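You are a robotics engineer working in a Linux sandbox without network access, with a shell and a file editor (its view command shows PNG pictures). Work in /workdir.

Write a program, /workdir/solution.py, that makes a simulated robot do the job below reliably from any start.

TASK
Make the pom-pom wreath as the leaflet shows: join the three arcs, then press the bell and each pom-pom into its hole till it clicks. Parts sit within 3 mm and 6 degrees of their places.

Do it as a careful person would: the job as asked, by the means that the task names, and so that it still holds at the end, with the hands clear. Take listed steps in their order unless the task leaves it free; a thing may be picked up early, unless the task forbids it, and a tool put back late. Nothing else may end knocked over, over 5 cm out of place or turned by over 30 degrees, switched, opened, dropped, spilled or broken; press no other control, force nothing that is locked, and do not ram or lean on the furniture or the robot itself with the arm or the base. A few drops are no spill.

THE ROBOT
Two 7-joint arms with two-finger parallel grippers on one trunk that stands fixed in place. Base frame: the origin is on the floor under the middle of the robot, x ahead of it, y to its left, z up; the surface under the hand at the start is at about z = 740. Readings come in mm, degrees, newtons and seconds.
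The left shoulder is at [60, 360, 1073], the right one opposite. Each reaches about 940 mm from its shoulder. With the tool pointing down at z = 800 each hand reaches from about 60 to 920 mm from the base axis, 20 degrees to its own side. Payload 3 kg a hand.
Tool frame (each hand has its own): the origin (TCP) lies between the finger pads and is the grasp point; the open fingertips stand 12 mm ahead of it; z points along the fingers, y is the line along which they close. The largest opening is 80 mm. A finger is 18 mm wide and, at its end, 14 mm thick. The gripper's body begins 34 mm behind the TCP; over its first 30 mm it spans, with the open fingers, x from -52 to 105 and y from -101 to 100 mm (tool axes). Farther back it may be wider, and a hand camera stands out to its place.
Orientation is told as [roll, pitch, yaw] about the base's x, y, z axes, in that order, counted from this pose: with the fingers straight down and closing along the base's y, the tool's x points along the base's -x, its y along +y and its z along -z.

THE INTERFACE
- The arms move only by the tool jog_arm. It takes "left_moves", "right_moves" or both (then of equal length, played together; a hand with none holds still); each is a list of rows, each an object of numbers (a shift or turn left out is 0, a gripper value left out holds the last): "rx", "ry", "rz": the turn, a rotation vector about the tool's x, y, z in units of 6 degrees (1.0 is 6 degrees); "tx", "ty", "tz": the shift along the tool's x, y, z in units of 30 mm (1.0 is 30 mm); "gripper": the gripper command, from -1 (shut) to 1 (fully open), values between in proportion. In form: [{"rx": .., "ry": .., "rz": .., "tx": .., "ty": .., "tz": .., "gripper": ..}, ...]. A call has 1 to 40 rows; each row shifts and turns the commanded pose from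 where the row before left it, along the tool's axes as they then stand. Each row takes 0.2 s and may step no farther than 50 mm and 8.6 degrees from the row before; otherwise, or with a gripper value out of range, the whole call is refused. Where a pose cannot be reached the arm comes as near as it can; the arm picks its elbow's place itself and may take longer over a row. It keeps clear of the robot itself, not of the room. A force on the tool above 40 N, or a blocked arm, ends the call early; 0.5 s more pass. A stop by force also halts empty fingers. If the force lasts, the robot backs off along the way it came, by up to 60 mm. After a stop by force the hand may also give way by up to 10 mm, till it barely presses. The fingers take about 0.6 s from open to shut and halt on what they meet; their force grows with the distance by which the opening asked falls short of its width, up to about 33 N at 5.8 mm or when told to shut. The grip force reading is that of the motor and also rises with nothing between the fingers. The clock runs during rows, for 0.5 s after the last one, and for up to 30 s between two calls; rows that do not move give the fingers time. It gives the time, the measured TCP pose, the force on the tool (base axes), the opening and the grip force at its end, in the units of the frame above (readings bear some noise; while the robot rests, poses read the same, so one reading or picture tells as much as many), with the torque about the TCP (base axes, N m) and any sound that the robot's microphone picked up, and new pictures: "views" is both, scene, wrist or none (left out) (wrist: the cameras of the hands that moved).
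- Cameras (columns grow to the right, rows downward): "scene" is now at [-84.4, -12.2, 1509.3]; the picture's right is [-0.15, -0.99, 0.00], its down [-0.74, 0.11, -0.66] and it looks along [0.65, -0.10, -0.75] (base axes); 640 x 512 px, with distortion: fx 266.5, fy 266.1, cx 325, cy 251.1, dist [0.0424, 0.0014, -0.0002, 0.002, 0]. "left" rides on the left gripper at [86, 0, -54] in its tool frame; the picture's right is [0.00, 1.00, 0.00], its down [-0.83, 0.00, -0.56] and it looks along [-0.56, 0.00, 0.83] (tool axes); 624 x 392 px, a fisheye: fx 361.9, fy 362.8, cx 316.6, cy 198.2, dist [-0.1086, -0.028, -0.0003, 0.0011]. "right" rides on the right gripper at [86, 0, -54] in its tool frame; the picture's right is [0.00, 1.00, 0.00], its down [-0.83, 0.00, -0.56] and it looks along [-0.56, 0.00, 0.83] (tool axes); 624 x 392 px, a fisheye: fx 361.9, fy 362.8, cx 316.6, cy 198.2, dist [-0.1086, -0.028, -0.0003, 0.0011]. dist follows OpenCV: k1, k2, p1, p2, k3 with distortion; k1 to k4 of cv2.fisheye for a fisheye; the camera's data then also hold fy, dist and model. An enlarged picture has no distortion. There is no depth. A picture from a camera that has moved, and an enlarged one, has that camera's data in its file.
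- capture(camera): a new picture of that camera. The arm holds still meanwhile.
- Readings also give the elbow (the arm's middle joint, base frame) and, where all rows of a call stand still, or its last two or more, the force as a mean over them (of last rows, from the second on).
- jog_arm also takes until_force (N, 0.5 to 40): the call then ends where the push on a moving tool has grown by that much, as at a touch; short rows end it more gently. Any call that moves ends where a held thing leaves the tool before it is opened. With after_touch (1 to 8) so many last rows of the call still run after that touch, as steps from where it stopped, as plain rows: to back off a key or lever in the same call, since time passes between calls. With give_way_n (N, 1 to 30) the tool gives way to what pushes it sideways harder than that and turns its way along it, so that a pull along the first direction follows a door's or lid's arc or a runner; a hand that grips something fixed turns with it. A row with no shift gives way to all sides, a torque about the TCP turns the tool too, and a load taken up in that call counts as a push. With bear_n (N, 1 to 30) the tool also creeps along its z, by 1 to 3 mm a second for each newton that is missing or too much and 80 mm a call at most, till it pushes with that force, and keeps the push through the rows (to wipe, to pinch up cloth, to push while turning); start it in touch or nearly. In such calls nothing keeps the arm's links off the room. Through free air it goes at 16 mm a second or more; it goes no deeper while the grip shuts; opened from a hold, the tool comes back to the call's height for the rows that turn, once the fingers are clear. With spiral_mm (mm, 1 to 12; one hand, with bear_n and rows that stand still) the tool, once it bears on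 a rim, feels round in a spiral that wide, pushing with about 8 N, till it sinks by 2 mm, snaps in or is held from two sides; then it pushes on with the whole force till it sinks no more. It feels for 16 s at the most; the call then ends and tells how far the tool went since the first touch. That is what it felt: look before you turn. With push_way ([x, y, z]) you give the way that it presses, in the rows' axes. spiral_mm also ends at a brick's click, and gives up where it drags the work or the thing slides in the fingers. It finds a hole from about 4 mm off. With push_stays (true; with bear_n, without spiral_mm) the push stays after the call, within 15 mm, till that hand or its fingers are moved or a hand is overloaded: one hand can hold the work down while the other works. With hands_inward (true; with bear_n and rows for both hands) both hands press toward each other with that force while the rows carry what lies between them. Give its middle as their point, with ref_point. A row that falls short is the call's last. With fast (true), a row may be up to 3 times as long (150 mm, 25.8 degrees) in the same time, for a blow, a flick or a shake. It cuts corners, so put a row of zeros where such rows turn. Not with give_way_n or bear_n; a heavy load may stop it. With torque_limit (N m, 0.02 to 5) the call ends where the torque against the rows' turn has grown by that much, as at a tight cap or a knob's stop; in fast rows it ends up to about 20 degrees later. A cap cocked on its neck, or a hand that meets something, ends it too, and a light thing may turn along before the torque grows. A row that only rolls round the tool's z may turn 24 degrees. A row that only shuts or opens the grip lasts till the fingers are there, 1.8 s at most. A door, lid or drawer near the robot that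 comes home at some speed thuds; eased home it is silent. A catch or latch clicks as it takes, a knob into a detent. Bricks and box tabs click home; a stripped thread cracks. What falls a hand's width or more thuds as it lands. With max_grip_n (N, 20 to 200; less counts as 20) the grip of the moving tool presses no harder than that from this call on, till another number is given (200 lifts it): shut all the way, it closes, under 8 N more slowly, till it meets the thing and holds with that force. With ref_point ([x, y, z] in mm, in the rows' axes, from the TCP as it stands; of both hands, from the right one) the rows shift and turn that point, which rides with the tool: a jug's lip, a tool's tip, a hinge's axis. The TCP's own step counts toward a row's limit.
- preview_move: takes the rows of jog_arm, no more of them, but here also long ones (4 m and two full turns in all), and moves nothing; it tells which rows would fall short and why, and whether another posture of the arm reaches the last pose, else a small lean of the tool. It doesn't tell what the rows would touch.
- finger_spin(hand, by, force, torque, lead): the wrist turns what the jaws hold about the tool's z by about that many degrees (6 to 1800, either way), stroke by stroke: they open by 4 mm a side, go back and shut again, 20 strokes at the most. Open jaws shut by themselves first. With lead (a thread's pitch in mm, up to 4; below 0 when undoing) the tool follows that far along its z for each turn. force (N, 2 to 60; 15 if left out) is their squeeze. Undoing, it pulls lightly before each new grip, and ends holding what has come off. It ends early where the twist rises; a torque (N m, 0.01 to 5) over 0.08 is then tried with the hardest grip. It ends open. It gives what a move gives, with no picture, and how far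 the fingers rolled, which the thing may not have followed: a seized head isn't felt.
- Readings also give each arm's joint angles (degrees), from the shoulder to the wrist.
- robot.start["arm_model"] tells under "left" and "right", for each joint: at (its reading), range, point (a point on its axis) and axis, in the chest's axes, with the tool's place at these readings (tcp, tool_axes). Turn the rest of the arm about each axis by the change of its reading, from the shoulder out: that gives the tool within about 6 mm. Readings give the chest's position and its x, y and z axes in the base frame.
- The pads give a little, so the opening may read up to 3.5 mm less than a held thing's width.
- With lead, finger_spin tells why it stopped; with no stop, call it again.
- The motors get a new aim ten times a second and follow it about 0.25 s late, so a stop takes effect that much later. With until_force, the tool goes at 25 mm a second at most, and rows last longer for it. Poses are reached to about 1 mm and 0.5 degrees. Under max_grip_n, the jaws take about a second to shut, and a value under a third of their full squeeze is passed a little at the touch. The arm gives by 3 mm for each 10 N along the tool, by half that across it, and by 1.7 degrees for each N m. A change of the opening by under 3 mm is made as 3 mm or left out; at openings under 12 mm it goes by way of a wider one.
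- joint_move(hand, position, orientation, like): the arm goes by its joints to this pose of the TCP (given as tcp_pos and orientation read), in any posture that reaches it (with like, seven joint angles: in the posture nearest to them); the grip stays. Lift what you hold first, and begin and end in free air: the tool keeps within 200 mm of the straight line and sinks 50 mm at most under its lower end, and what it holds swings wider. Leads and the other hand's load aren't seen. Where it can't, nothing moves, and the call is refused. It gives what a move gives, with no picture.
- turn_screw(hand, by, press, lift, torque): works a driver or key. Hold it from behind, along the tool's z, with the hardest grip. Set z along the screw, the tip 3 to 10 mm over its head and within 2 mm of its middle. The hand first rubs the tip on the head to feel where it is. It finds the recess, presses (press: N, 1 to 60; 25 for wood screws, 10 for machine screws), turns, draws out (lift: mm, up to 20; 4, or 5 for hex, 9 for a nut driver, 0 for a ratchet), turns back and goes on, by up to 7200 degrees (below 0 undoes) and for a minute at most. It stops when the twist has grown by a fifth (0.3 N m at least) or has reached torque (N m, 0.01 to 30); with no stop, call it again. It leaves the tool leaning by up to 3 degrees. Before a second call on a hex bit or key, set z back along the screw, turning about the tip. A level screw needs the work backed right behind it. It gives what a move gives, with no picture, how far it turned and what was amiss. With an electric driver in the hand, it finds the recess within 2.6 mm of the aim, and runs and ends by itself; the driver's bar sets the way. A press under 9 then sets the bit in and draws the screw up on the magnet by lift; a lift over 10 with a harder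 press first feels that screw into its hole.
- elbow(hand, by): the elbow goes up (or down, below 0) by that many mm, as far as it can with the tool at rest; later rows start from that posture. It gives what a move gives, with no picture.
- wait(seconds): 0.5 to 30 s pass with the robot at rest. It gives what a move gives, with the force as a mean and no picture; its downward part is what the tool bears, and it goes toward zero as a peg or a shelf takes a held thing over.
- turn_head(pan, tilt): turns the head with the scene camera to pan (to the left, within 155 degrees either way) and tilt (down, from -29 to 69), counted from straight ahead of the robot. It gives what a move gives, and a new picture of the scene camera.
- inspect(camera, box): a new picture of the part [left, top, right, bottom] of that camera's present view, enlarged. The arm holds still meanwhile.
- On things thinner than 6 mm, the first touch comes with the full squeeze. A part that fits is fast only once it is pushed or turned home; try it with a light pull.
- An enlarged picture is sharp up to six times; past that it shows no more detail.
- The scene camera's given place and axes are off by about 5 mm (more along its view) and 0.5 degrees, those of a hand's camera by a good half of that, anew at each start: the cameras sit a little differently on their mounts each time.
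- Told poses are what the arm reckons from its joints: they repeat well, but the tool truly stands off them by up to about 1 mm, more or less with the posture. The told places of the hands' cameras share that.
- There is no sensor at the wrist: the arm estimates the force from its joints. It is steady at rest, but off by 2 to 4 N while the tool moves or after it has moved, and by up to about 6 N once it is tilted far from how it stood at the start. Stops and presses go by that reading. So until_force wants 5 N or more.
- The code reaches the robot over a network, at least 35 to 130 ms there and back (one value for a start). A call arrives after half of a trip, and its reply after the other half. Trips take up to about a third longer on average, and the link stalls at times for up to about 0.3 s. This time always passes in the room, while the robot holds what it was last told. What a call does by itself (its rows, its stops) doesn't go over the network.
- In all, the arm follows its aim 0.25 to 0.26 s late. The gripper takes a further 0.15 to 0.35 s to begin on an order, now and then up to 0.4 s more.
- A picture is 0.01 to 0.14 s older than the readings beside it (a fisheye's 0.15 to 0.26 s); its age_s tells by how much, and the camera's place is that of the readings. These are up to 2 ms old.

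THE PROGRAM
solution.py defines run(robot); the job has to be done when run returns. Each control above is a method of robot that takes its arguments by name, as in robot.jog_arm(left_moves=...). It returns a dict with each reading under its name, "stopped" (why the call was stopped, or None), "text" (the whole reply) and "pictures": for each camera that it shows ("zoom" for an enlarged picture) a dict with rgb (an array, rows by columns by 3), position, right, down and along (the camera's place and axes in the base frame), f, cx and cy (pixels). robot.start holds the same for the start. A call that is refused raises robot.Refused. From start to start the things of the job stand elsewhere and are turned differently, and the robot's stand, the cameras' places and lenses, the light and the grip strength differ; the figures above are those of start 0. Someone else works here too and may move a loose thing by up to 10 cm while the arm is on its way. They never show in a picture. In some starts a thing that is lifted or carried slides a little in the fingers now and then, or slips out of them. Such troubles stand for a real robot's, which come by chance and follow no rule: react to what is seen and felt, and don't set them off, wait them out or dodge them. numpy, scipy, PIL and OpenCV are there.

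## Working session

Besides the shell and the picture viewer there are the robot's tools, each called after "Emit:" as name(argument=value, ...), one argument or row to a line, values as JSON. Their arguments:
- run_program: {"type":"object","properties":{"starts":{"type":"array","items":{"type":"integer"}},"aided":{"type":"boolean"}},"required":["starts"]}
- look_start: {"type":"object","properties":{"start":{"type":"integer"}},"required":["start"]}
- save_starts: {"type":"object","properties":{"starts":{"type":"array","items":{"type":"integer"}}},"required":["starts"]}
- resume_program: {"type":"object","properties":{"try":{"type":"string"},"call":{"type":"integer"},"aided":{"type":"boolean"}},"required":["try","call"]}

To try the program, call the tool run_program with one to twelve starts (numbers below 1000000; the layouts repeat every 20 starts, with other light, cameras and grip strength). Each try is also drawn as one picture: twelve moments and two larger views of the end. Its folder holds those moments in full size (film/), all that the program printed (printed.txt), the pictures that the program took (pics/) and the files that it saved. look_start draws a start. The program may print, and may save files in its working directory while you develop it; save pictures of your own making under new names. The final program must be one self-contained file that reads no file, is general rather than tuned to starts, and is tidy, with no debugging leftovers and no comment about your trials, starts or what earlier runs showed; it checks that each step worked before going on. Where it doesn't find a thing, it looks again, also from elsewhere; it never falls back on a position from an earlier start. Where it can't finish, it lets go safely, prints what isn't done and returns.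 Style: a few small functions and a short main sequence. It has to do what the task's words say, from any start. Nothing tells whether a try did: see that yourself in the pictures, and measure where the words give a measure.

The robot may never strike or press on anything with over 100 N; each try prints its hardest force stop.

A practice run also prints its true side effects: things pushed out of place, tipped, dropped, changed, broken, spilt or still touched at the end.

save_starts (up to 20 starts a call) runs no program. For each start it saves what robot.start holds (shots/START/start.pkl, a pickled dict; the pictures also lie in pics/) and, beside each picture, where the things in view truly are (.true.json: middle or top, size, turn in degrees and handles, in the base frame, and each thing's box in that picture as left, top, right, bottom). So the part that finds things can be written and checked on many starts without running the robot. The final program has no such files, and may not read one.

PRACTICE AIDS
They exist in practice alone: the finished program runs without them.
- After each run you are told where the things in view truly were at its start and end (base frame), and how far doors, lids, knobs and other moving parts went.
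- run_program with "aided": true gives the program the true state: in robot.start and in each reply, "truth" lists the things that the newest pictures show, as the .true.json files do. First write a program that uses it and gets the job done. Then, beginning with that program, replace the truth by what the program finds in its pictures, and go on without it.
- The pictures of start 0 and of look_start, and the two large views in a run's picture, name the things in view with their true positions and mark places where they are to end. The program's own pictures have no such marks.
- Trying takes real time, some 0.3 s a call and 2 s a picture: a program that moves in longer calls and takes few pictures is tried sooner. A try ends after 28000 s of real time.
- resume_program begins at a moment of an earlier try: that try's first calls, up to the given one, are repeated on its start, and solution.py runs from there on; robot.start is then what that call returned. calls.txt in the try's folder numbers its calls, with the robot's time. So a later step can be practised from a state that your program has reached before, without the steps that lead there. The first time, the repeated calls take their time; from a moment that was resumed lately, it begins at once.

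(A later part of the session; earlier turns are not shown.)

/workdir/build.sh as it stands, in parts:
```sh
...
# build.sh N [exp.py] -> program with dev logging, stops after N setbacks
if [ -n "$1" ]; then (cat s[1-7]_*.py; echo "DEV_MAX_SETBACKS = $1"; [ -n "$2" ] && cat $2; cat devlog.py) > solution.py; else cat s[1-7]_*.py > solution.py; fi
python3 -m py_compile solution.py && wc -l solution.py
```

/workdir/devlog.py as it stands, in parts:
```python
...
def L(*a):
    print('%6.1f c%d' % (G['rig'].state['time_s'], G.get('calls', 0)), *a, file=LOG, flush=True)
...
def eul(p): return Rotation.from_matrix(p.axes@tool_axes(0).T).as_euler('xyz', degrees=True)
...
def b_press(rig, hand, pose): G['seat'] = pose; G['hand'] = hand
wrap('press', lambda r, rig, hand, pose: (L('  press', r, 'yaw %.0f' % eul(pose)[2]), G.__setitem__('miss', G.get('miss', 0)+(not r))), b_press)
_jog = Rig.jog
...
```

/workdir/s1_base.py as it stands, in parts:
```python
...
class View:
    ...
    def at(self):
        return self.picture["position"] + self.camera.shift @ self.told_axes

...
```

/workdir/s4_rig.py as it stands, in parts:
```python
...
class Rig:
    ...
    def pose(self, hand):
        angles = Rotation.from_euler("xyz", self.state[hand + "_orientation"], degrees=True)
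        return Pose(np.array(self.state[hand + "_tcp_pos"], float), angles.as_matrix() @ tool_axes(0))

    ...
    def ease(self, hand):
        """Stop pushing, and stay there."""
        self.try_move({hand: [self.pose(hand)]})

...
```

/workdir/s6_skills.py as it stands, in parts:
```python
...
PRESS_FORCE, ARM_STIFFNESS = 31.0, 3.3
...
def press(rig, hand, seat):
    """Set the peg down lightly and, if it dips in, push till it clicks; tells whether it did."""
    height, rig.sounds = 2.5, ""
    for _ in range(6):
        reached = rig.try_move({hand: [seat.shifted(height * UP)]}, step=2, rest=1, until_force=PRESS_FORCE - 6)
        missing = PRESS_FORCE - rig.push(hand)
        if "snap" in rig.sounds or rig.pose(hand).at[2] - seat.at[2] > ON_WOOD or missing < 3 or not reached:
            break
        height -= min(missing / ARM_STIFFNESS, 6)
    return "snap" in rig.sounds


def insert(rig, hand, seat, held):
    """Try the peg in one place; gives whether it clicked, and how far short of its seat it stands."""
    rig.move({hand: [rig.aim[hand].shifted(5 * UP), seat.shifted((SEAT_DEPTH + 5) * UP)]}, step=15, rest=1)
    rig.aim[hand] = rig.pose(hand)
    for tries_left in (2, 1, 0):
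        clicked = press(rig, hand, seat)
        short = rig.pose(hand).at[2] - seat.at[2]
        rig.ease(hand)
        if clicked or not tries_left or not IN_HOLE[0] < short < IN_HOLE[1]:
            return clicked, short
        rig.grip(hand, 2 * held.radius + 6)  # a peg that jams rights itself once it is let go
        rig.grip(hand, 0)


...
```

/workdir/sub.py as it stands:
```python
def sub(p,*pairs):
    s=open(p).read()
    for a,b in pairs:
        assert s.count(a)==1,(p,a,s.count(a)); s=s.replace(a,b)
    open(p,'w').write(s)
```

Emit:
run_program(
  starts=[70,71,72,74,75,76,77,78,80,81,82,83],
)

```text
start 70: the program ran to its end; ended at 1032 s after 536 calls; force stops 0; side effects: none; picture: runs/032_start70/film.png
truly, at the start (base frame, mm): hanger arc middle [786.0, -3.0, 746.0], turned -82.0 degrees; wreath arc middle [608.0, 87.0, 746.0], turned -7.0 degrees; wreath arc middle [684.0, -176.0, 746.0], turned -178.0 degrees; big white pom-pom middle [821.0, 51.0, 760.0], turned 160.0 degrees; wreath bell middle [649.0, -402.0, 758.0], turned -166.0 degrees; big white pom-pom middle [647.0, 355.0, 760.0], turned -152.0 degrees; big green pom-pom middle [848.0, -299.0, 760.0], turned 105.0 degrees; big white pom-pom middle [747.0, -405.0, 760.0], turned -177.0 degrees; big red pom-pom middle [853.0, 165.0, 760.0], turned 90.0 degrees; big white pom-pom middle [493.0, 165.0, 760.0], turned 42.0 degrees; big green pom-pom middle [632.0, 113.0, 772.0], turned 113.0 degrees; big white pom-pom middle [693.0, -208.0, 772.0], turned 156.0 degrees; big red pom-pom middle [824.0, -242.0, 760.0], turned -171.0 degrees; big white pom-pom middle [542.0, -235.0, 760.0], turned 95.0 degrees; big green pom-pom middle [683.0, -140.0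, 757.0], turned 61.0 degrees; pom-pom block middle [695.0, 260.0, 751.0], turned -90.0 degrees
truly, at the end (base frame, mm): hanger arc middle [472.0, -103.0, 746.0], turned -180.0 degrees; wreath arc middle [531.0, 10.0, 746.0], turned -60.0 degrees; wreath arc middle [410.0, 10.0, 746.0], turned 60.0 degrees; big white pom-pom middle [556.0, -48.0, 768.0], turned 23.0 degrees; wreath bell middle [449.0, -110.0, 765.0], turned 151.0 degrees; big white pom-pom middle [409.0, -87.0, 768.0], turned 121.0 degrees; big green pom-pom middle [386.0, -48.0, 768.0], turned 99.0 degrees; big white pom-pom middle [386.0, -3.0, 769.0], turned -97.0 degrees; big red pom-pom middle [408.0, 37.0, 768.0], turned 24.0 degrees; big white pom-pom middle [494.0, -109.0, 768.0], turned 13.0 degrees; big green pom-pom middle [534.0, -87.0, 768.0], turned 33.0 degrees; big white pom-pom middle [533.0, 38.0, 768.0], turned -58.0 degrees; big red pom-pom middle [556.0, -2.0, 768.0], turned -75.0 degrees; big white pom-pom middle [448.0, 60.0, 768.0], turned -164.0 degrees; big green pom-pom middle [494.0, 60.0, 768.0], turned 57.0 degrees; little fir figure middle [625.0, -527.0, 788.0], turned -90.0 degrees
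Setback: the bell is not where it was seen.
Setback: the arm was stopped: stopped in row 5 (right hand): the held thing left the tool; the commanded pose is now the measured one.
Not done: the white pom-pom in hole 7 did not click.
time 1032.0 misses 4

start 71: the program ran to its end; ended at 982 s after 516 calls; force stops 0; side effects: none; picture: runs/032_start71/film.png
truly, at the start (base frame, mm): hanger arc middle [681.0, -71.0, 746.0], turned 177.0 degrees; wreath arc middle [701.0, 71.0, 746.0], turned 2.0 degrees; wreath arc middle [691.0, -227.0, 746.0], turned 179.0 degrees; big white pom-pom middle [751.0, 342.0, 760.0], turned 87.0 degrees; wreath bell middle [818.0, -381.0, 758.0], turned -135.0 degrees; big white pom-pom middle [851.0, 215.0, 760.0], turned -9.0 degrees; big green pom-pom middle [816.0, -247.0, 765.0], turned -13.0 degrees; big white pom-pom middle [564.0, -382.0, 760.0], turned -17.0 degrees; big red pom-pom middle [765.0, 136.0, 760.0], turned 38.0 degrees; big white pom-pom middle [615.0, 101.0, 759.0], turned -102.0 degrees; big green pom-pom middle [563.0, 113.0, 757.0], turned -161.0 degrees; big white pom-pom middle [680.0, -471.0, 760.0], turned -121.0 degrees; big red pom-pom middle [604.0, -492.0, 760.0], turned -155.0 degrees; big white pom-pom middle [620.0, -284.0, 759.0], turned -135.0 degrees; big green pom-pom middle [722.0, 6.0, 757.0], turned -144.0 degrees; pom-pom block middle [729.0, 215.0, 751.0], turned -90.0 degrees
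truly, at the end (base frame, mm): hanger arc middle [545.0, -3.0, 746.0], turned -59.0 degrees; wreath arc middle [416.0, -10.0, 746.0], turned 61.0 degrees; wreath arc middle [478.0, -113.0, 746.0], turned -179.0 degrees; big white pom-pom middle [392.0, -22.0, 769.0], turned 48.0 degrees; wreath bell middle [562.0, -20.0, 766.0], turned -27.0 degrees; big white pom-pom middle [502.0, -128.0, 769.0], turned 30.0 degrees; big green pom-pom middle [540.0, -105.0, 768.0], turned 61.0 degrees; big white pom-pom middle [416.0, -106.0, 768.0], turned -44.0 degrees; big red pom-pom middle [456.0, -129.0, 768.0], turned 149.0 degrees; big white pom-pom middle [539.0, 19.0, 768.0], turned -90.0 degrees; big green pom-pom middle [499.0, 42.0, 768.0], turned 1.0 degrees; big white pom-pom middle [563.0, -66.0, 768.0], turned -99.0 degrees; big red pom-pom middle [414.0, 18.0, 768.0], turned -101.0 degrees; big white pom-pom middle [453.0, 41.0, 768.0], turned -89.0 degrees; big green pom-pom middle [392.0, -68.0, 768.0], turned -18.0 degrees; mitten arm middle [485.0, 570.0, 784.0], turned -90.0 degrees
The wreath is made.
time 981.5 misses 2

start 72: the program ran to its end; ended at 1041 s after 550 calls; force stops 0; side effects: none; picture: runs/032_start72/film.png
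truly, at the start (base frame, mm): hanger arc middle [776.0, 40.0, 746.0], turned -75.0 degrees; wreath arc middle [604.0, 122.0, 746.0], turned -7.0 degrees; wreath arc middle [684.0, -126.0, 746.0], turned -178.0 degrees; big white pom-pom middle [669.0, 126.0, 772.0], turned -104.0 degrees; wreath bell middle [844.0, -241.0, 758.0], turned 78.0 degrees; big white pom-pom middle [586.0, 160.0, 772.0], turned 32.0 degrees; big green pom-pom middle [676.0, -386.0, 760.0], turned -56.0 degrees; big white pom-pom middle [785.0, -176.0, 760.0], turned 140.0 degrees; big red pom-pom middle [825.0, 291.0, 760.0], turned 53.0 degrees; big white pom-pom middle [678.0, 5.0, 760.0], turned 126.0 degrees; big green pom-pom middle [834.0, 396.0, 760.0], turned -74.0 degrees; big white pom-pom middle [830.0, -357.0, 760.0], turned -30.0 degrees; big red pom-pom middle [692.0, -191.0, 759.0], turned -88.0 degrees; big white pom-pom middle [542.0, -220.0, 760.0], turned -86.0 degrees; big green pom-pom middle [807.0, 178.0, 760.0], turned 75.0 degrees; pom-pom block middle [695.0, 310.0, 751.0], turned -90.0 degrees
truly, at the end (base frame, mm): hanger arc middle [545.0, 0.0, 746.0], turned -60.0 degrees; wreath arc middle [417.0, -5.0, 746.0], turned 60.0 degrees; wreath arc middle [477.0, -109.0, 746.0], turned -180.0 degrees; big white pom-pom middle [539.0, 23.0, 768.0], turned 149.0 degrees; wreath bell middle [562.0, -17.0, 765.0], turned 5.0 degrees; big white pom-pom middle [392.0, -18.0, 768.0], turned -120.0 degrees; big green pom-pom middle [500.0, 46.0, 768.0], turned -1.0 degrees; big white pom-pom middle [500.0, -125.0, 768.0], turned -168.0 degrees; big red pom-pom middle [455.0, -124.0, 768.0], turned -30.0 degrees; big white pom-pom middle [415.0, -102.0, 768.0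], turned 136.0 degrees; big green pom-pom middle [539.0, -102.0, 768.0], turned 59.0 degrees; big white pom-pom middle [562.0, -63.0, 768.0], turned 143.0 degrees; big red pom-pom middle [415.0, 23.0, 768.0], turned -91.0 degrees; big white pom-pom middle [454.0, 45.0, 768.0], turned -166.0 degrees; big green pom-pom middle [393.0, -63.0, 769.0], turned 104.0 degrees; little fir figure middle [625.0, -477.0, 788.0], turned -90.0 degrees
Setback: the peg does not show.
The wreath is made.
time 1041.3 misses 9

start 74: the program ran to its end; ended at 998 s after 549 calls; force stops 0; side effects: none; picture: runs/032_start74/film.png
truly, at the start (base frame, mm): hanger arc middle [776.0, -10.0, 746.0], turned -75.0 degrees; wreath arc middle [674.0, 125.0, 746.0], turned 0.0 degrees; wreath arc middle [684.0, -176.0, 746.0], turned -178.0 degrees; big white pom-pom middle [672.0, 44.0, 757.0], turned 42.0 degrees; wreath bell middle [596.0, -228.0, 755.0], turned -159.0 degrees; big white pom-pom middle [639.0, -2.0, 760.0], turned -87.0 degrees; big green pom-pom middle [535.0, -193.0, 760.0], turned -104.0 degrees; big white pom-pom middle [595.0, -424.0, 760.0], turned -47.0 degrees; big red pom-pom middle [511.0, 325.0, 760.0], turned -141.0 degrees; big white pom-pom middle [621.0, 108.0, 772.0], turned -148.0 degrees; big green pom-pom middle [776.0, 369.0, 760.0], turned 69.0 degrees; big white pom-pom middle [835.0, -362.0, 760.0], turned -142.0 degrees; big red pom-pom middle [861.0, -252.0, 757.0], turned -74.0 degrees; big white pom-pom middle [685.0, -230.0, 762.0], turned -86.0 degrees; big green pom-pom middle [776.0, 24.0, 772.0], turned -39.0 degrees; pom-pom block middle [695.0, -320.0, 751.0], turned -90.0 degrees
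truly, at the end (base frame, mm): hanger arc middle [541.0, 38.0, 746.0], turned -60.0 degrees; wreath arc middle [413.0, 34.0, 746.0], turned 60.0 degrees; wreath arc middle [473.0, -70.0, 746.0], turned 179.0 degrees; big white pom-pom middle [496.0, -85.0, 768.0], turned -101.0 degrees; wreath bell middle [558.0, 21.0, 766.0], turned -114.0 degrees; big white pom-pom middle [450.0, 84.0, 768.0], turned -165.0 degrees; big green pom-pom middle [496.0, 84.0, 768.0], turned -9.0 degrees; big white pom-pom middle [410.0, -62.0, 768.0], turned -32.0 degrees; big red pom-pom middle [411.0, 62.0, 768.0], turned 60.0 degrees; big white pom-pom middle [558.0, -23.0, 768.0], turned 61.0 degrees; big green pom-pom middle [535.0, -64.0, 769.0], turned 45.0 degrees; big white pom-pom middle [388.0, 22.0, 768.0], turned -106.0 degrees; big red pom-pom middle [450.0, -85.0, 768.0], turned -130.0 degrees; big white pom-pom middle [536.0, 62.0, 768.0], turned -31.0 degrees; big green pom-pom middle [388.0, -23.0, 768.0], turned 118.0 degrees; little fir figure middle [625.0, -527.0, 788.0], turned -90.0 degrees
Setback: the arm was stopped: stopped in row 4 (right hand): the held thing left the tool; the commanded pose is now the measured one.
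The wreath is made.
time 998.2 misses 3

start 75: the program ran to its end; ended at 941 s after 508 calls; force stops 0; side effects: none; picture: runs/032_start75/film.png
truly, at the start (base frame, mm): hanger arc middle [688.0, -100.0, 746.0], turned -78.0 degrees; wreath arc middle [514.0, 10.0, 746.0], turned 22.0 degrees; wreath arc middle [593.0, -289.0, 746.0], turned -173.0 degrees; big white pom-pom middle [558.0, 48.0, 772.0], turned 155.0 degrees; wreath bell middle [652.0, -545.0, 758.0], turned -149.0 degrees; big white pom-pom middle [437.0, -107.0, 760.0], turned 92.0 degrees; big green pom-pom middle [432.0, -310.0, 760.0], turned 115.0 degrees; big white pom-pom middle [714.0, -533.0, 760.0], turned -7.0 degrees; big red pom-pom middle [580.0, -27.0, 757.0], turned -166.0 degrees; big white pom-pom middle [347.0, -16.0, 757.0], turned -8.0 degrees; big green pom-pom middle [772.0, -34.0, 763.0], turned -57.0 degrees; big white pom-pom middle [736.0, -363.0, 760.0], turned -71.0 degrees; big red pom-pom middle [644.0, -311.0, 772.0], turned 171.0 degrees; big white pom-pom middle [456.0, -499.0, 760.0], turned 93.0 degrees; big green pom-pom middle [730.0, 22.0, 760.0], turned -133.0 degrees; pom-pom block middle [595.0, -420.0, 751.0], turned -90.0 degrees
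truly, at the end (base frame, mm): hanger arc middle [418.0, -137.0, 746.0], turned 179.0 degrees; wreath arc middle [480.0, -25.0, 746.0], turned -61.0 degrees; wreath arc middle [360.0, -23.0, 746.0], turned 59.0 degrees; big white pom-pom middle [504.0, -83.0, 768.0], turned 89.0 degrees; wreath bell middle [395.0, -143.0, 765.0], turned 25.0 degrees; big white pom-pom middle [441.0, -144.0, 768.0], turned -169.0 degrees; big green pom-pom middle [481.0, -122.0, 768.0], turned -137.0 degrees; big white pom-pom middle [335.0, -35.0, 768.0], turned -124.0 degrees; big red pom-pom middle [504.0, -37.0, 768.0], turned -91.0 degrees; big white pom-pom middle [482.0, 3.0, 768.0], turned -30.0 degrees; big green pom-pom middle [334.0, -80.0, 768.0], turned 149.0 degrees; big white pom-pom middle [357.0, -120.0, 768.0], turned -29.0 degrees; big red pom-pom middle [358.0, 5.0, 768.0], turned -154.0 degrees; big white pom-pom middle [397.0, 27.0, 768.0], turned -154.0 degrees; big green pom-pom middle [443.0, 26.0, 768.0], turned -17.0 degrees; tall fir tree middle [490.0, 520.0, 798.0], turned -90.0 degrees
The wreath is made.
time 941.4 misses 4

start 76: the program ran to its end; ended at 851 s after 472 calls; force stops 0; side effects: none; picture: runs/032_start76/film.png
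truly, at the start (base frame, mm): hanger arc middle [734.0, -61.0, 746.0], turned -77.0 degrees; wreath arc middle [628.0, 68.0, 746.0], turned 0.0 degrees; wreath arc middle [634.0, -226.0, 746.0], turned -178.0 degrees; big white pom-pom middle [658.0, 33.0, 757.0], turned 143.0 degrees; wreath bell middle [740.0, -297.0, 754.0], turned 85.0 degrees; big white pom-pom middle [625.0, -95.0, 757.0], turned 14.0 degrees; big green pom-pom middle [512.0, -414.0, 760.0], turned 25.0 degrees; big white pom-pom middle [506.0, -233.0, 760.0], turned -55.0 degrees; big red pom-pom middle [668.0, 303.0, 763.0], turned 25.0 degrees; big white pom-pom middle [712.0, 332.0, 760.0], turned 179.0 degrees; big green pom-pom middle [529.0, -61.0, 760.0], turned 76.0 degrees; big white pom-pom middle [591.0, -285.0, 760.0], turned -98.0 degrees; big red pom-pom middle [585.0, -499.0, 760.0], turned 39.0 degrees; big white pom-pom middle [697.0, -462.0, 760.0], turned 5.0 degrees; big green pom-pom middle [594.0, 20.0, 760.0], turned 77.0 degrees; pom-pom block middle [645.0, -370.0, 751.0], turned -90.0 degrees
truly, at the end (base frame, mm): hanger arc middle [434.0, 162.0, 746.0], turned 0.0 degrees; wreath arc middle [373.0, 48.0, 746.0], turned 120.0 degrees; wreath arc middle [493.0, 47.0, 746.0], turned -120.0 degrees; big white pom-pom middle [371.0, 20.0, 768.0], turned 122.0 degrees; wreath bell middle [457.0, 168.0, 766.0], turned 135.0 degrees; big white pom-pom middle [455.0, -3.0, 768.0], turned -77.0 degrees; big green pom-pom middle [519.0, 104.0, 768.0], turned -78.0 degrees; big white pom-pom middle [411.0, 168.0, 768.0], turned -164.0 degrees; big red pom-pom middle [348.0, 60.0, 768.0], turned 118.0 degrees; big white pom-pom middle [495.0, 145.0, 768.0], turned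 147.0 degrees; big green pom-pom middle [371.0, 146.0, 768.0], turned 44.0 degrees; big white pom-pom middle [348.0, 105.0, 768.0], turned -71.0 degrees; big red pom-pom middle [495.0, 20.0, 768.0], turned -117.0 degrees; big white pom-pom middle [518.0, 59.0, 768.0], turned -84.0 degrees; big green pom-pom middle [410.0, -3.0, 768.0], turned 165.0 degrees; mitten arm middle [435.0, 570.0, 784.0], turned -90.0 degrees
The wreath is made.
time 851.2 misses 5

start 77: the program ran to its end; ended at 899 s after 468 calls; force stops 0; side effects: none; picture: runs/032_start77/film.png
truly, at the start (base frame, mm): hanger arc middle [737.0, -3.0, 746.0], turned -76.0 degrees; wreath arc middle [461.0, -63.0, 746.0], turned -79.0 degrees; wreath arc middle [634.0, -176.0, 746.0], turned -178.0 degrees; big white pom-pom middle [714.0, 385.0, 760.0], turned -89.0 degrees; wreath bell middle [777.0, -366.0, 760.0], turned 30.0 degrees; big white pom-pom middle [618.0, 356.0, 760.0], turned -68.0 degrees; big green pom-pom middle [793.0, -211.0, 760.0], turned -53.0 degrees; big white pom-pom middle [483.0, -366.0, 760.0], turned 114.0 degrees; big red pom-pom middle [658.0, 32.0, 757.0], turned -117.0 degrees; big white pom-pom middle [656.0, 139.0, 760.0], turned 53.0 degrees; big green pom-pom middle [605.0, 9.0, 760.0], turned -21.0 degrees; big white pom-pom middle [511.0, -256.0, 760.0], turned -154.0 degrees; big red pom-pom middle [768.0, -266.0, 760.0], turned 66.0 degrees; big white pom-pom middle [593.0, -437.0, 760.0], turned 141.0 degrees; big green pom-pom middle [727.0, 115.0, 760.0], turned -47.0 degrees; pom-pom block middle [569.0, 289.0, 751.0], turned -124.0 degrees
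truly, at the end (base frame, mm): hanger arc middle [435.0, 118.0, 746.0], turned -1.0 degrees; wreath arc middle [373.0, 6.0, 746.0], turned 119.0 degrees; wreath arc middle [494.0, 4.0, 746.0], turned -121.0 degrees; big white pom-pom middle [519.0, 16.0, 768.0], turned 70.0 degrees; wreath bell middle [458.0, 125.0, 766.0], turned -30.0 degrees; big white pom-pom middle [496.0, 101.0, 768.0], turned 116.0 degrees; big green pom-pom middle [520.0, 61.0, 768.0], turned -72.0 degrees; big white pom-pom middle [412.0, 125.0, 768.0], turned -166.0 degrees; big red pom-pom middle [349.0, 19.0, 768.0], turned -32.0 degrees; big white pom-pom middle [455.0, -46.0, 768.0], turned 15.0 degrees; big green pom-pom middle [373.0, 103.0, 768.0], turned -136.0 degrees; big white pom-pom middle [349.0, 64.0, 768.0], turned -107.0 degrees; big red pom-pom middle [495.0, -24.0, 768.0], turned -152.0 degrees; big white pom-pom middle [371.0, -22.0, 769.0], turned -47.0 degrees; big green pom-pom middle [410.0, -45.0, 768.0], turned 150.0 degrees; turned post middle [633.0, -527.0, 825.0], turned -90.0 degrees
Setback: the arm was stopped: stopped in row 8 (left hand): the force on the tool changed by as much as was asked; the commanded pose now lies on the row's line, as far along as the tool got.
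The wreath is made.
time 898.6 misses 1

start 78: the program ran to its end; ended at 878 s after 486 calls; force stops 0; side effects: none; picture: runs/032_start78/film.png
truly, at the start (base frame, mm): hanger arc middle [688.0, 38.0, 746.0], turned -78.0 degrees; wreath arc middle [566.0, 166.0, 746.0], turned 2.0 degrees; wreath arc middle [584.0, -126.0, 746.0], turned -178.0 degrees; big white pom-pom middle [461.0, 228.0, 760.0], turned 33.0 degrees; wreath bell middle [472.0, -226.0, 758.0], turned 80.0 degrees; big white pom-pom middle [537.0, 169.0, 772.0], turned 93.0 degrees; big green pom-pom middle [445.0, -343.0, 760.0], turned 50.0 degrees; big white pom-pom middle [731.0, -298.0, 760.0], turned 91.0 degrees; big red pom-pom middle [555.0, 89.0, 760.0], turned -101.0 degrees; big white pom-pom middle [689.0, 355.0, 760.0], turned -73.0 degrees; big green pom-pom middle [597.0, 118.0, 757.0], turned 178.0 degrees; big white pom-pom middle [540.0, -153.0, 772.0], turned -144.0 degrees; big red pom-pom middle [639.0, -174.0, 760.0], turned 159.0 degrees; big white pom-pom middle [633.0, -358.0, 760.0], turned 104.0 degrees; big green pom-pom middle [653.0, 194.0, 760.0], turned -6.0 degrees; pom-pom block middle [595.0, -270.0, 751.0], turned -90.0 degrees
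truly, at the end (base frame, mm): hanger arc middle [482.0, 36.0, 746.0], turned -60.0 degrees; wreath arc middle [353.0, 30.0, 746.0], turned 60.0 degrees; wreath arc middle [414.0, -73.0, 746.0], turned -180.0 degrees; big white pom-pom middle [391.0, 81.0, 768.0], turned 15.0 degrees; wreath bell middle [499.0, 20.0, 766.0], turned 90.0 degrees; big white pom-pom middle [437.0, -88.0, 768.0], turned 30.0 degrees; big green pom-pom middle [329.0, -27.0, 768.0], turned -59.0 degrees; big white pom-pom middle [352.0, -66.0, 768.0], turned -46.0 degrees; big red pom-pom middle [351.0, 58.0, 768.0], turned 59.0 degrees; big white pom-pom middle [329.0, 19.0, 768.0], turned 76.0 degrees; big green pom-pom middle [476.0, -66.0, 768.0], turned 119.0 degrees; big white pom-pom middle [476.0, 58.0, 768.0], turned -44.0 degrees; big red pom-pom middle [392.0, -89.0, 768.0], turned 1.0 degrees; big white pom-pom middle [499.0, -26.0, 768.0], turned -91.0 degrees; big green pom-pom middle [436.0, 81.0, 768.0], turned -31.0 degrees; turned post middle [583.0, -477.0, 825.0], turned -90.0 degrees
Setback: the bell is not where it was seen.
The wreath is made.
time 878.0 misses 4

start 80: the program ran to its end; ended at 950 s after 497 calls; force stops 0; side effects: none; picture: runs/032_start80/film.png
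truly, at the start (base frame, mm): hanger arc middle [728.0, -17.0, 746.0], turned -73.0 degrees; wreath arc middle [468.0, -3.0, 746.0], turned 3.0 degrees; wreath arc middle [648.0, -185.0, 746.0], turned -179.0 degrees; big white pom-pom middle [539.0, 131.0, 760.0], turned -111.0 degrees; wreath bell middle [669.0, -192.0, 770.0], turned 21.0 degrees; big white pom-pom middle [743.0, 109.0, 760.0], turned 103.0 degrees; big green pom-pom middle [809.0, -313.0, 760.0], turned -179.0 degrees; big white pom-pom middle [767.0, -227.0, 760.0], turned -42.0 degrees; big red pom-pom middle [815.0, 50.0, 757.0], turned -101.0 degrees; big white pom-pom middle [887.0, 324.0, 757.0], turned 143.0 degrees; big green pom-pom middle [665.0, -14.0, 760.0], turned -37.0 degrees; big white pom-pom middle [566.0, -433.0, 760.0], turned -121.0 degrees; big red pom-pom middle [682.0, -241.0, 757.0], turned 106.0 degrees; big white pom-pom middle [798.0, -401.0, 760.0], turned -160.0 degrees; big green pom-pom middle [634.0, -80.0, 760.0], turned -160.0 degrees; pom-pom block middle [715.0, 256.0, 751.0], turned -79.0 degrees
truly, at the end (base frame, mm): hanger arc middle [430.0, -121.0, 746.0], turned 179.0 degrees; wreath arc middle [492.0, -9.0, 746.0], turned -61.0 degrees; wreath arc middle [372.0, -8.0, 746.0], turned 59.0 degrees; big white pom-pom middle [452.0, -128.0, 768.0], turned -166.0 degrees; wreath bell middle [407.0, -127.0, 765.0], turned -31.0 degrees; big white pom-pom middle [516.0, -67.0, 768.0], turned 73.0 degrees; big green pom-pom middle [346.0, -64.0, 768.0], turned 104.0 degrees; big white pom-pom middle [347.0, -19.0, 768.0], turned -92.0 degrees; big red pom-pom middle [370.0, 21.0, 768.0], turned -88.0 degrees; big white pom-pom middle [369.0, -104.0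, 768.0], turned -61.0 degrees; big green pom-pom middle [455.0, 42.0, 768.0], turned -15.0 degrees; big white pom-pom middle [410.0, 42.0, 768.0], turned 119.0 degrees; big red pom-pom middle [517.0, -21.0, 768.0], turned -62.0 degrees; big white pom-pom middle [495.0, 19.0, 768.0], turned -46.0 degrees; big green pom-pom middle [493.0, -106.0, 768.0], turned -137.0 degrees; turned post middle [633.0, -527.0, 825.0], turned -90.0 degrees
Setback: the peg of a red pom-pom cannot be reached.
The wreath is made.
time 950.4 misses 0

start 81: the program ran to its end; ended at 948 s after 488 calls; force stops 0; side effects: none; picture: runs/032_start81/film.png
truly, at the start (base frame, mm): hanger arc middle [676.0, -109.0, 746.0], turned -75.0 degrees; wreath arc middle [531.0, 29.0, 746.0], turned 21.0 degrees; wreath arc middle [600.0, -282.0, 746.0], turned 175.0 degrees; big white pom-pom middle [620.0, 111.0, 760.0], turned 162.0 degrees; wreath bell middle [627.0, -533.0, 758.0], turned 123.0 degrees; big white pom-pom middle [425.0, -45.0, 760.0], turned 72.0 degrees; big green pom-pom middle [538.0, -556.0, 760.0], turned -151.0 degrees; big white pom-pom middle [436.0, -292.0, 760.0], turned -159.0 degrees; big red pom-pom middle [749.0, -45.0, 757.0], turned 64.0 degrees; big white pom-pom middle [626.0, -34.0, 772.0], turned 103.0 degrees; big green pom-pom middle [350.0, 96.0, 757.0], turned 76.0 degrees; big white pom-pom middle [752.0, -479.0, 760.0], turned -17.0 degrees; big red pom-pom middle [720.0, -402.0, 760.0], turned 13.0 degrees; big white pom-pom middle [649.0, -296.0, 772.0], turned 21.0 degrees; big green pom-pom middle [556.0, -145.0, 760.0], turned -118.0 degrees; pom-pom block middle [513.0, 174.0, 751.0], turned -71.0 degrees
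truly, at the end (base frame, mm): hanger arc middle [415.0, -163.0, 746.0], turned -179.0 degrees; wreath arc middle [474.0, -49.0, 746.0], turned -60.0 degrees; wreath arc middle [353.0, -50.0, 746.0], turned 61.0 degrees; big white pom-pom middle [329.0, -62.0, 768.0], turned 62.0 degrees; wreath bell middle [392.0, -170.0, 765.0], turned -15.0 degrees; big white pom-pom middle [352.0, -147.0, 768.0], turned -172.0 degrees; big green pom-pom middle [329.0, -108.0, 768.0], turned -59.0 degrees; big white pom-pom middle [437.0, -169.0, 768.0], turned -166.0 degrees; big red pom-pom middle [351.0, -22.0, 769.0], turned 89.0 degrees; big white pom-pom middle [499.0, -105.0, 769.0], turned -119.0 degrees; big green pom-pom middle [436.0, 1.0, 769.0], turned -179.0 degrees; big white pom-pom middle [391.0, 1.0, 768.0], turned 174.0 degrees; big red pom-pom middle [499.0, -61.0, 768.0], turned -76.0 degrees; big white pom-pom middle [476.0, -21.0, 768.0], turned -38.0 degrees; big green pom-pom middle [477.0, -146.0, 768.0], turned -121.0 degrees; tall fir tree middle [490.0, 520.0, 798.0], turned -90.0 degrees
Setback: the arm was stopped: stopped in row 8 (left hand): the held thing left the tool; the commanded pose is now the measured one.
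The wreath is made.
time 948.2 misses 1

start 82: the program ran to its end; ended at 996 s after 510 calls; force stops 0; side effects: none; picture: runs/032_start82/film.png
truly, at the start (base frame, mm): hanger arc middle [671.0, -9.0, 746.0], turned 1.0 degrees; wreath arc middle [599.0, 152.0, 746.0], turned -4.0 degrees; wreath arc middle [584.0, -126.0, 746.0], turned -178.0 degrees; big white pom-pom middle [370.0, 274.0, 757.0], turned -161.0 degrees; wreath bell middle [725.0, -345.0, 758.0], turned 148.0 degrees; big white pom-pom middle [519.0, -17.0, 757.0], turned 108.0 degrees; big green pom-pom middle [563.0, -384.0, 760.0], turned 165.0 degrees; big white pom-pom middle [668.0, -185.0, 761.0], turned 140.0 degrees; big red pom-pom middle [722.0, 189.0, 760.0], turned 34.0 degrees; big white pom-pom middle [621.0, 174.0, 772.0], turned -3.0 degrees; big green pom-pom middle [573.0, 57.0, 757.0], turned 14.0 degrees; big white pom-pom middle [733.0, -280.0, 760.0], turned 36.0 degrees; big red pom-pom middle [453.0, -157.0, 760.0], turned 171.0 degrees; big white pom-pom middle [598.0, -183.0, 757.0], turned 115.0 degrees; big green pom-pom middle [546.0, 425.0, 760.0], turned -23.0 degrees; pom-pom block middle [595.0, -270.0, 751.0], turned -90.0 degrees
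truly, at the end (base frame, mm): hanger arc middle [483.0, 52.0, 746.0], turned -64.0 degrees; wreath arc middle [354.0, 55.0, 746.0], turned 56.0 degrees; wreath arc middle [408.0, -52.0, 746.0], turned 176.0 degrees; big white pom-pom middle [346.0, -41.0, 768.0], turned 161.0 degrees; wreath bell middle [499.0, 34.0, 765.0], turned -74.0 degrees; big white pom-pom middle [479.0, 75.0, 768.0], turned 176.0 degrees; big green pom-pom middle [471.0, -49.0, 768.0], turned -154.0 degrees; big white pom-pom middle [429.0, -69.0, 768.0], turned -178.0 degrees; big red pom-pom middle [384.0, -66.0, 768.0], turned 147.0 degrees; big white pom-pom middle [328.0, 45.0, 768.0], turned 57.0 degrees; big green pom-pom middle [326.0, -1.0, 768.0], turned -32.0 degrees; big white pom-pom middle [496.0, -11.0, 768.0], turned -121.0 degrees; big red pom-pom middle [354.0, 83.0, 768.0], turned -129.0 degrees; big white pom-pom middle [395.0, 103.0, 768.0], turned -153.0 degrees; big green pom-pom middle [441.0, 100.0, 768.0], turned 148.0 degrees; turned post middle [583.0, -477.0, 825.0], turned -90.0 degrees
Setback: the arm was stopped: stopped in row 5 (left hand): the held thing left the tool; the commanded pose is now the measured one.
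The wreath is made.
time 996.0 misses 1

start 83: the program ran to its end; ended at 898 s after 484 calls; force stops 0; side effects: none; picture: runs/032_start83/film.png
truly, at the start (base frame, mm): hanger arc middle [672.0, -16.0, 746.0], turned -50.0 degrees; wreath arc middle [413.0, -30.0, 746.0], turned -19.0 degrees; wreath arc middle [584.0, -226.0, 746.0], turned -178.0 degrees; big white pom-pom middle [465.0, 94.0, 760.0], turned -149.0 degrees; wreath bell middle [709.0, -316.0, 763.0], turned 31.0 degrees; big white pom-pom middle [595.0, -109.0, 760.0], turned -125.0 degrees; big green pom-pom middle [706.0, -274.0, 760.0], turned -80.0 degrees; big white pom-pom middle [745.0, -238.0, 760.0], turned -159.0 degrees; big red pom-pom middle [730.0, 275.0, 760.0], turned -7.0 degrees; big white pom-pom middle [766.0, 184.0, 760.0], turned -100.0 degrees; big green pom-pom middle [561.0, 360.0, 760.0], turned -81.0 degrees; big white pom-pom middle [721.0, -426.0, 760.0], turned 10.0 degrees; big red pom-pom middle [439.0, -306.0, 760.0], turned -123.0 degrees; big white pom-pom middle [560.0, -259.0, 772.0], turned -28.0 degrees; big green pom-pom middle [375.0, -136.0, 757.0], turned 70.0 degrees; pom-pom block middle [579.0, 224.0, 751.0], turned -85.0 degrees
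truly, at the end (base frame, mm): hanger arc middle [414.0, -178.0, 746.0], turned -179.0 degrees; wreath arc middle [472.0, -64.0, 746.0], turned -59.0 degrees; wreath arc middle [352.0, -65.0, 746.0], turned 60.0 degrees; big white pom-pom middle [436.0, -184.0, 768.0], turned -164.0 degrees; wreath bell middle [391.0, -185.0, 766.0], turned -30.0 degrees; big white pom-pom middle [475.0, -37.0, 768.0], turned -45.0 degrees; big green pom-pom middle [328.0, -123.0, 769.0], turned 120.0 degrees; big white pom-pom middle [328.0, -78.0, 768.0], turned -105.0 degrees; big red pom-pom middle [350.0, -38.0, 768.0], turned 43.0 degrees; big white pom-pom middle [351.0, -162.0, 769.0], turned 122.0 degrees; big green pom-pom middle [435.0, -14.0, 768.0], turned -30.0 degrees; big white pom-pom middle [389.0, -15.0, 768.0], turned -152.0 degrees; big red pom-pom middle [498.0, -76.0, 768.0], turned -74.0 degrees; big white pom-pom middle [498.0, -121.0, 768.0], turned -112.0 degrees; big green pom-pom middle [476.0, -161.0, 768.0], turned 121.0 degrees; tall fir tree middle [490.0, 570.0, 798.0], turned -90.0 degrees
The wreath is made.
time 897.9 misses 2
```

```bash
cd /workdir && awk '/fit_ball white 7/,/fit_ball white 9/' runs/032_start70/log.txt | cut -c1-200; echo; grep -B8 -A3 'peg does not show' runs/032_start72/log.txt | cut -c1-200
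```

```text
 838.3 c423 fit_ball white 7
 848.1 c426   observe white True [ 543.4 -242.1  760.1] moved [ 0.8 -0.   0.3] peg 94 el 1 turned 0 True 980
 854.3 c430   grasped right [ 540.9 -208.5  762.5] [  0.    0.  -85.7] err [-0.   0.2  0.4] w 4.5 cost -9
 865.1 c433   taker sees [-1.2  0.3 -2.5]
 877.6 c439   unwind right [-126.1, 32.7, 105.6] [-26.9, -7.4, 2.5] 
 882.0 c441   tip left [ 2.7  1.6 30.1] off [-2.3  1.6 -2. ]
 884.7 c443   fit find_hole 3 [ 3  9 11] moved [-0.9 -0.7  0.2] [ 0.1  0.  -0.4]
 889.2 c446    jog press left [ 0.5 -0.4  5.6] [ 0.1  0.1 -0.2] F [-1.6, -2.3, 7.7] w 39.2 
 890.6 c447    jog press left [ 0.4 -0.6  3.6] [ 0.   0.2 -0.2] F [-4.9, 0.1, 18.7] w 39.2 
 891.8 c448    jog press left [ 1.3 -0.5  2.5] [ 0.2  0.1 -0.2] F [-6.8, 1.7, 26.2] w 39.2 
 892.8 c449    jog press left [ 1.5 -0.5  2.3] [ 0.1  0.  -0.2] F [-5.8, 1.9, 26.9] w 39.2 
 893.8 c450    jog press left [ 1.5 -0.6  1.4] [ 0.1 -0.1 -0.2] F [-6.4, 2.2, 27.2] w 39.2 
 894.8 c451    jog press left [ 1.5 -0.5  0.1] [ 0.1 -0.2 -0.2] F [-7.1, 2.1, 27.0] w 39.2 
 894.8 c451   press False yaw -165
 895.6 c452    jog fit_ball left [450.7  60.3 774.8]  F [-0.6, -0.7, 2.5] w 39.2 ['heard: snap']
 900.4 c455    jog press left [ 0.6 -0.3  2.1] [ 0.2  0.1 -0.1] F [-1.1, -0.6, -1.3] w 38.8 
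 901.8 c456    jog press left [ 1.  -0.4 -0.8] [ 0.2  0.1 -0.1] F [-1.7, 0.3, 5.4] w 38.8 
 903.2 c457    jog press left [ 1.  -0.3 -0.9] [ 0.1 -0.1 -0.2] F [-5.3, 1.6, 20.8] w 38.8 
 904.4 c458    jog press left [ 1.1 -0.4 -0.9] [ 0.1 -0.1 -0.2] F [-6.9, 2.8, 26.4] w 38.8 
 905.4 c459    jog press left [ 1.1 -0.4 -0.9] [ 0.2 -0.  -0.2] F [-8.5, 3.9, 31.5] w 38.8 
 905.4 c459   press False yaw -165
 910.2 c463    jog press left [ 0.2 -0.4  2.2] [ 0.3 -0.  -0.2] F [-0.4, -0.4, -1.4] w 38.8 
 911.6 c464    jog press left [ 1.1 -0.1 -1. ] [ 0.2 -0.  -0.1] F [-2.2, -0.5, 4.4] w 38.8 
 913.0 c465    jog press left [ 1.2 -0.2 -1. ] [ 0.2 -0.  -0.1] F [-6.7, 3.3, 21.8] w 38.8 
 914.2 c466    jog press left [ 1.2 -0.3 -1.1] [ 0.3 -0.  -0.2] F [-8.1, 4.1, 26.9] w 38.8 
 915.2 c467    jog press left [ 1.4 -0.4 -1.1] [ 0.3 -0.  -0.2] F [-8.8, 4.6, 29.6] w 38.8 
 915.2 c467   press False yaw -165
 918.2 c470 fit_ball white 9

 340.9 c184 fit_ball red 8
 340.9 c184  aside red [820.2 285.2 760.4] el -1 True
 347.4 c186   observe red True [820.1 285.9 760.6] moved [-0.1  0.7  0.2] peg 54 el 2 turned 4 True 130
 354.9 c190   grasped left [820.3 285.6 761.4] [ 0.3  0.2 19.8] err [ 0.2 -0.3 -0.2] w 39.3 cost -6
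 368.4 c196   observe red True [572.  424.1 760. ] moved [ 4.  -1.9 -0.5] peg 62 el 0 turned 2 True 702
 374.6 c200   grasped left [588.1 453.4 762.4] [   0.     0.  -118.3] err [ 0.3 -0.3  0.4] w 4.8 cost -10
 382.5 c203   taker sees [ -0.3  -1.2 -10.9]
 395.2 c210   tip NONE
 395.2 c210 SETBACK the peg does not show ['fit_ball']
 395.2 c210 stand_clear
 402.9 c213    jog stand_clear right [ 544.4 -304.   765. ]  F [0.3, 0.0, 0.8] w 38.0 ['touch']
 437.6 c230 survey [([474.0, -40.0], 29, 3, True)] r502,-338 g671,-379 g805,171 g832,402 w535,316 w542,-213 w542,218 w682,0 w790,-180 w826,-363
```

```bash
cd /workdir && python3 - <<'E'
from sub import sub
sub('s6_skills.py',('''    """Set the peg down lightly and, if it dips in, push till it clicks; tells whether it did."""
    height, rig.sounds = 2.5, ""
''','''    """Set the peg down lightly and, if it dips in, push till it clicks; gives how far short of its seat it stands."""
    height = 2.5
'''),('''        height -= min(missing / ARM_STIFFNESS, 6)
    return "snap" in rig.sounds
''','''        height -= min(missing / ARM_STIFFNESS, 6)
    short = rig.pose(hand).at[2] - seat.at[2]
    rig.ease(hand)
    return short
'''),('''    rig.aim[hand] = rig.pose(hand)
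    for tries_left in (2, 1, 0):
        clicked = press(rig, hand, seat)
        short = rig.pose(hand).at[2] - seat.at[2]
        rig.ease(hand)
        if clicked''','''    rig.aim[hand], rig.sounds = rig.pose(hand), ""
    for tries_left in (2, 1, 0):
        short = press(rig, hand, seat)
        clicked = "snap" in rig.sounds
        if clicked'''))
sub('devlog.py',("(L('  press', r, 'yaw %.0f' % eul(pose)[2]), G.__setitem__('miss', G.get('miss', 0)+(not r)))","(L('  press', 'snap' in rig.sounds, 'short %.1f' % r, 'yaw %.0f' % eul(pose)[2]), G.__setitem__('miss', G.get('miss', 0)+('snap' not in rig.sounds)))"))
E
awk 'length>120' s?_*.py; sed -n '/^def press/,/^def seat_ball/p' s6_skills.py; for s in 70 71 72 74 75 76 77 78 80 81 82 83; do echo $s $(grep -c 'heard: snap' runs/032_start$s/log.txt) $(grep 'heard' runs/032_start$s/log.txt | grep -v 'heard: snap' | cut -c1-160); done
```

```text
def press(rig, hand, seat):
    """Set the peg down lightly and, if it dips in, push till it clicks; gives how far short of its seat it stands."""
    height = 2.5
    for _ in range(6):
        reached = rig.try_move({hand: [seat.shifted(height * UP)]}, step=2, rest=1, until_force=PRESS_FORCE - 6)
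        missing = PRESS_FORCE - rig.push(hand)
        if "snap" in rig.sounds or rig.pose(hand).at[2] - seat.at[2] > ON_WOOD or missing < 3 or not reached:
            break
        height -= min(missing / ARM_STIFFNESS, 6)
    short = rig.pose(hand).at[2] - seat.at[2]
    rig.ease(hand)
    return short


def insert(rig, hand, seat, held):
    """Try the peg in one place; gives whether it clicked, and how far short of its seat it stands."""
    rig.move({hand: [rig.aim[hand].shifted(5 * UP), seat.shifted((SEAT_DEPTH + 5) * UP)]}, step=15, rest=1)
    rig.aim[hand], rig.sounds = rig.pose(hand), ""
    for tries_left in (2, 1, 0):
        short = press(rig, hand, seat)
        clicked = "snap" in rig.sounds
        if clicked or not tries_left or not IN_HOLE[0] < short < IN_HOLE[1]:
            return clicked, short
        rig.grip(hand, 2 * held.radius + 6)  # a peg that jams rights itself once it is let go
        rig.grip(hand, 0)


def seat_ball(rig, scene, hand, held, k):
70 12
71 12
72 12
74 12
75 12
76 12
77 12
78 12
80 12
81 12
82 12
83 12
```

```bash
cd /workdir && grep -B25 -A2 'cannot be reached' runs/032_start80/log.txt | cut -c1-170; grep -B4 -A3 'SETBACK' runs/032_start77/log.txt | cut -c1-250; grep -B3 -A3 'bell is not' runs/032_start70/log.txt runs/032_start78/log.txt -h | cut -c1-220
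```

```text
 231.3 c108   press True yaw -15
 234.3 c111 fit_ball red 4
 245.2 c115   observe red True [ 496.4 -324.5  760. ] moved [ 0.4  1.5 -0.5] peg 159 el 2 turned 6 True 630
 251.2 c119   grasped right [ 465.2 -313.1  762.2] [  0.   -0.3 -20.7] err [ 0.2 -0.5  0.2] w 4.9 cost -10
 259.0 c122   taker sees [ 0.9  0.1 -0.6]
 272.1 c130   tip left [ 5.2  0.4 32.3] off [0.2 0.4 0.2]
 274.5 c132   fit find_hole 3 [0 1 3 6 7 8] moved [ 0.4 -2.   0.2] [-0.4 -0.   0.1]
 278.9 c135    jog press left [ 0.8 -0.3  5.4] [-0.  -0.2 -0.3] F [-2.4, 3.3, 3.4] w 38.0 
 280.2 c136    jog press left [ 1.  -0.4  0.1] [-0.1 -0.3 -0.3] F [-1.0, 3.4, 4.4] w 38.0 ['heard: snap']
 280.2 c136   press True yaw -75
 283.1 c139 fit_ball red 8
 286.4 c141   observe red True [809.1  47.8 760.1] moved [ 0.4 -0.1  0.5] peg 7 el -39 turned 0 False 0
 292.4 c143   observe red True [809.3  47.5 759.8] moved [ 0.2 -0.3 -0.3] peg 14 el -25 turned 16 True 313
 292.4 c143  aside red [809.3  47.5 759.8] el -25 True
 299.5 c145   observe red True [809.3  47.6 759.9] moved [0.  0.1 0.1] peg 14 el -25 turned 0 True 313
 306.0 c149   grasped left [808.9  47.2 760.5] [  0.  -11.6   0.3] err [-0.2 -0.4 -0.4] w 38.7 cost 6
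 314.9 c153  aside red [560.  220.  760.5] el -17 True
 318.0 c155   observe red True [557.8 216.4 760. ] moved [-2.2 -3.6 -0.5] peg -110 el -25 turned 9 False 0
 325.1 c159   grasped left [558.3 216.5 761.1] [ -0.1  -0.2 -79.9] err [0.5 0.1 0.1] w 39.4 cost -11
 333.8 c165   observe red True [561.4 220.4 760. ] moved [ 5.4  0.4 -0.5] peg -67 el -18 turned 23 False 0
 340.1 c167   observe red True [561.1 220.3 760.2] moved [-0.3 -0.1  0.2] peg -84 el -28 turned 19 False 333
 348.4 c169   observe red True [561.  220.4 760.2] moved [-0.1  0.1 -0.1] peg -83 el -27 turned 2 True 589
 348.4 c169  aside red [561.  220.4 760.2] el -27 True
 353.6 c171   observe red True [561.1 220.5 760.1] moved [ 0.   0.1 -0.1] peg -84 el -30 turned 3 True 580
 360.3 c175   grasped left [561.3 220.6 761.4] [  0.1  12.1 -79.8] err [0.2 0.3 0.3] w 38.3 cost -9
 368.7 c179 SETBACK the peg of a red pom-pom cannot be reached ['fit_ball']
 368.7 c179 stand_clear
 403.1 c195 survey [([430.0, -42.0], 271, 3, True)] r560,221 g640,-77 g659,-9 g814,-312 w542,137 w559,-428 w743,102 w761,-222 w803,-399 w880,324?
  60.0 c20   grasped right [664.3  33.3 760.6] [-0.2 12.1 29.9] err [-0.3  0.7  0.4] w 38.9 cost -4
  74.1 c26   unwind right [40.5, -17.9, -62.2] [-23.7, -7.8, -0.3] 
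  78.2 c28   fit look_at_arc 1 [0 1 2] moved [-0.4 -0.1  0.3] [-0.  -0.  -0.1]
  81.8 c30    jog grasp left [727.3  37.4 764.8]  F [0.0, -0.8, 0.4] w 61.9 ['touch']
  81.8 c30 SETBACK the arm was stopped: stopped in row 8 (left hand): the force on the tool changed by as much as was asked; the commanded pose now lies on the row's line, as far along as the tool got ['lay_hanger', 'carry_arc', 'grasp']
  81.8 c30 stand_clear
 112.8 c45 survey [([632.0, -27.0], 14, 1, True), ([632.0, -108.0], 272, 1, False), ([393.0, -76.0], 10, 1, False)] b780,-368 r438,-221 r773,-269 g598,12 g722,121 g787,-205 w484,-372 w515,-252 w596,-440 w615,362 w651,133 w714,392
 112.8 c45 lay_hanger
 216.9 c101 fit_ball bell 0
 216.9 c101  aside bell [ 655.4 -400.4  758.6] el -5 True
 222.9 c103   observe bell False [ 655.4 -400.4  758.6] moved [0. 0. 0.] peg -165 el -5 turned 0 True 124
 222.9 c103 SETBACK the bell is not where it was seen ['fit_ball', 'lay_ball_aside']
 222.9 c103 stand_clear
 255.1 c118 survey [([470.0, -22.0], 270, 3, True)] b582,-450 r829,-241 r851,157 g537,327 g542,-413 g849,-304 w486,159 w523,254 w539,-326 w542,-241 w651,356 w752,-404
 255.1 c118 fit_ball bell 0
--
 211.8 c111 fit_ball bell 0
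 211.8 c111  aside bell [ 472.  -232.4  757.3] el 1 True
 215.3 c113   observe bell False [ 472.  -232.4  757.3] moved [0. 0. 0.] peg 81 el 1 turned 0 True 237
 215.3 c113 SETBACK the bell is not where it was seen ['fit_ball', 'lay_ball_aside']
 215.3 c113 stand_clear
 223.1 c116   unwind right [41.6, -18.4, -63.4] [-23.9, -7.6, -0.3] 
 249.4 c129 survey [([410.0, -4.0], 31, 3, True)] b467,-168 r562,86 r624,-30 g441,-348 g676,235 g561,503? w392,-213 w457,222 w688,360 w731,-306 w466,505 w636,-365
```

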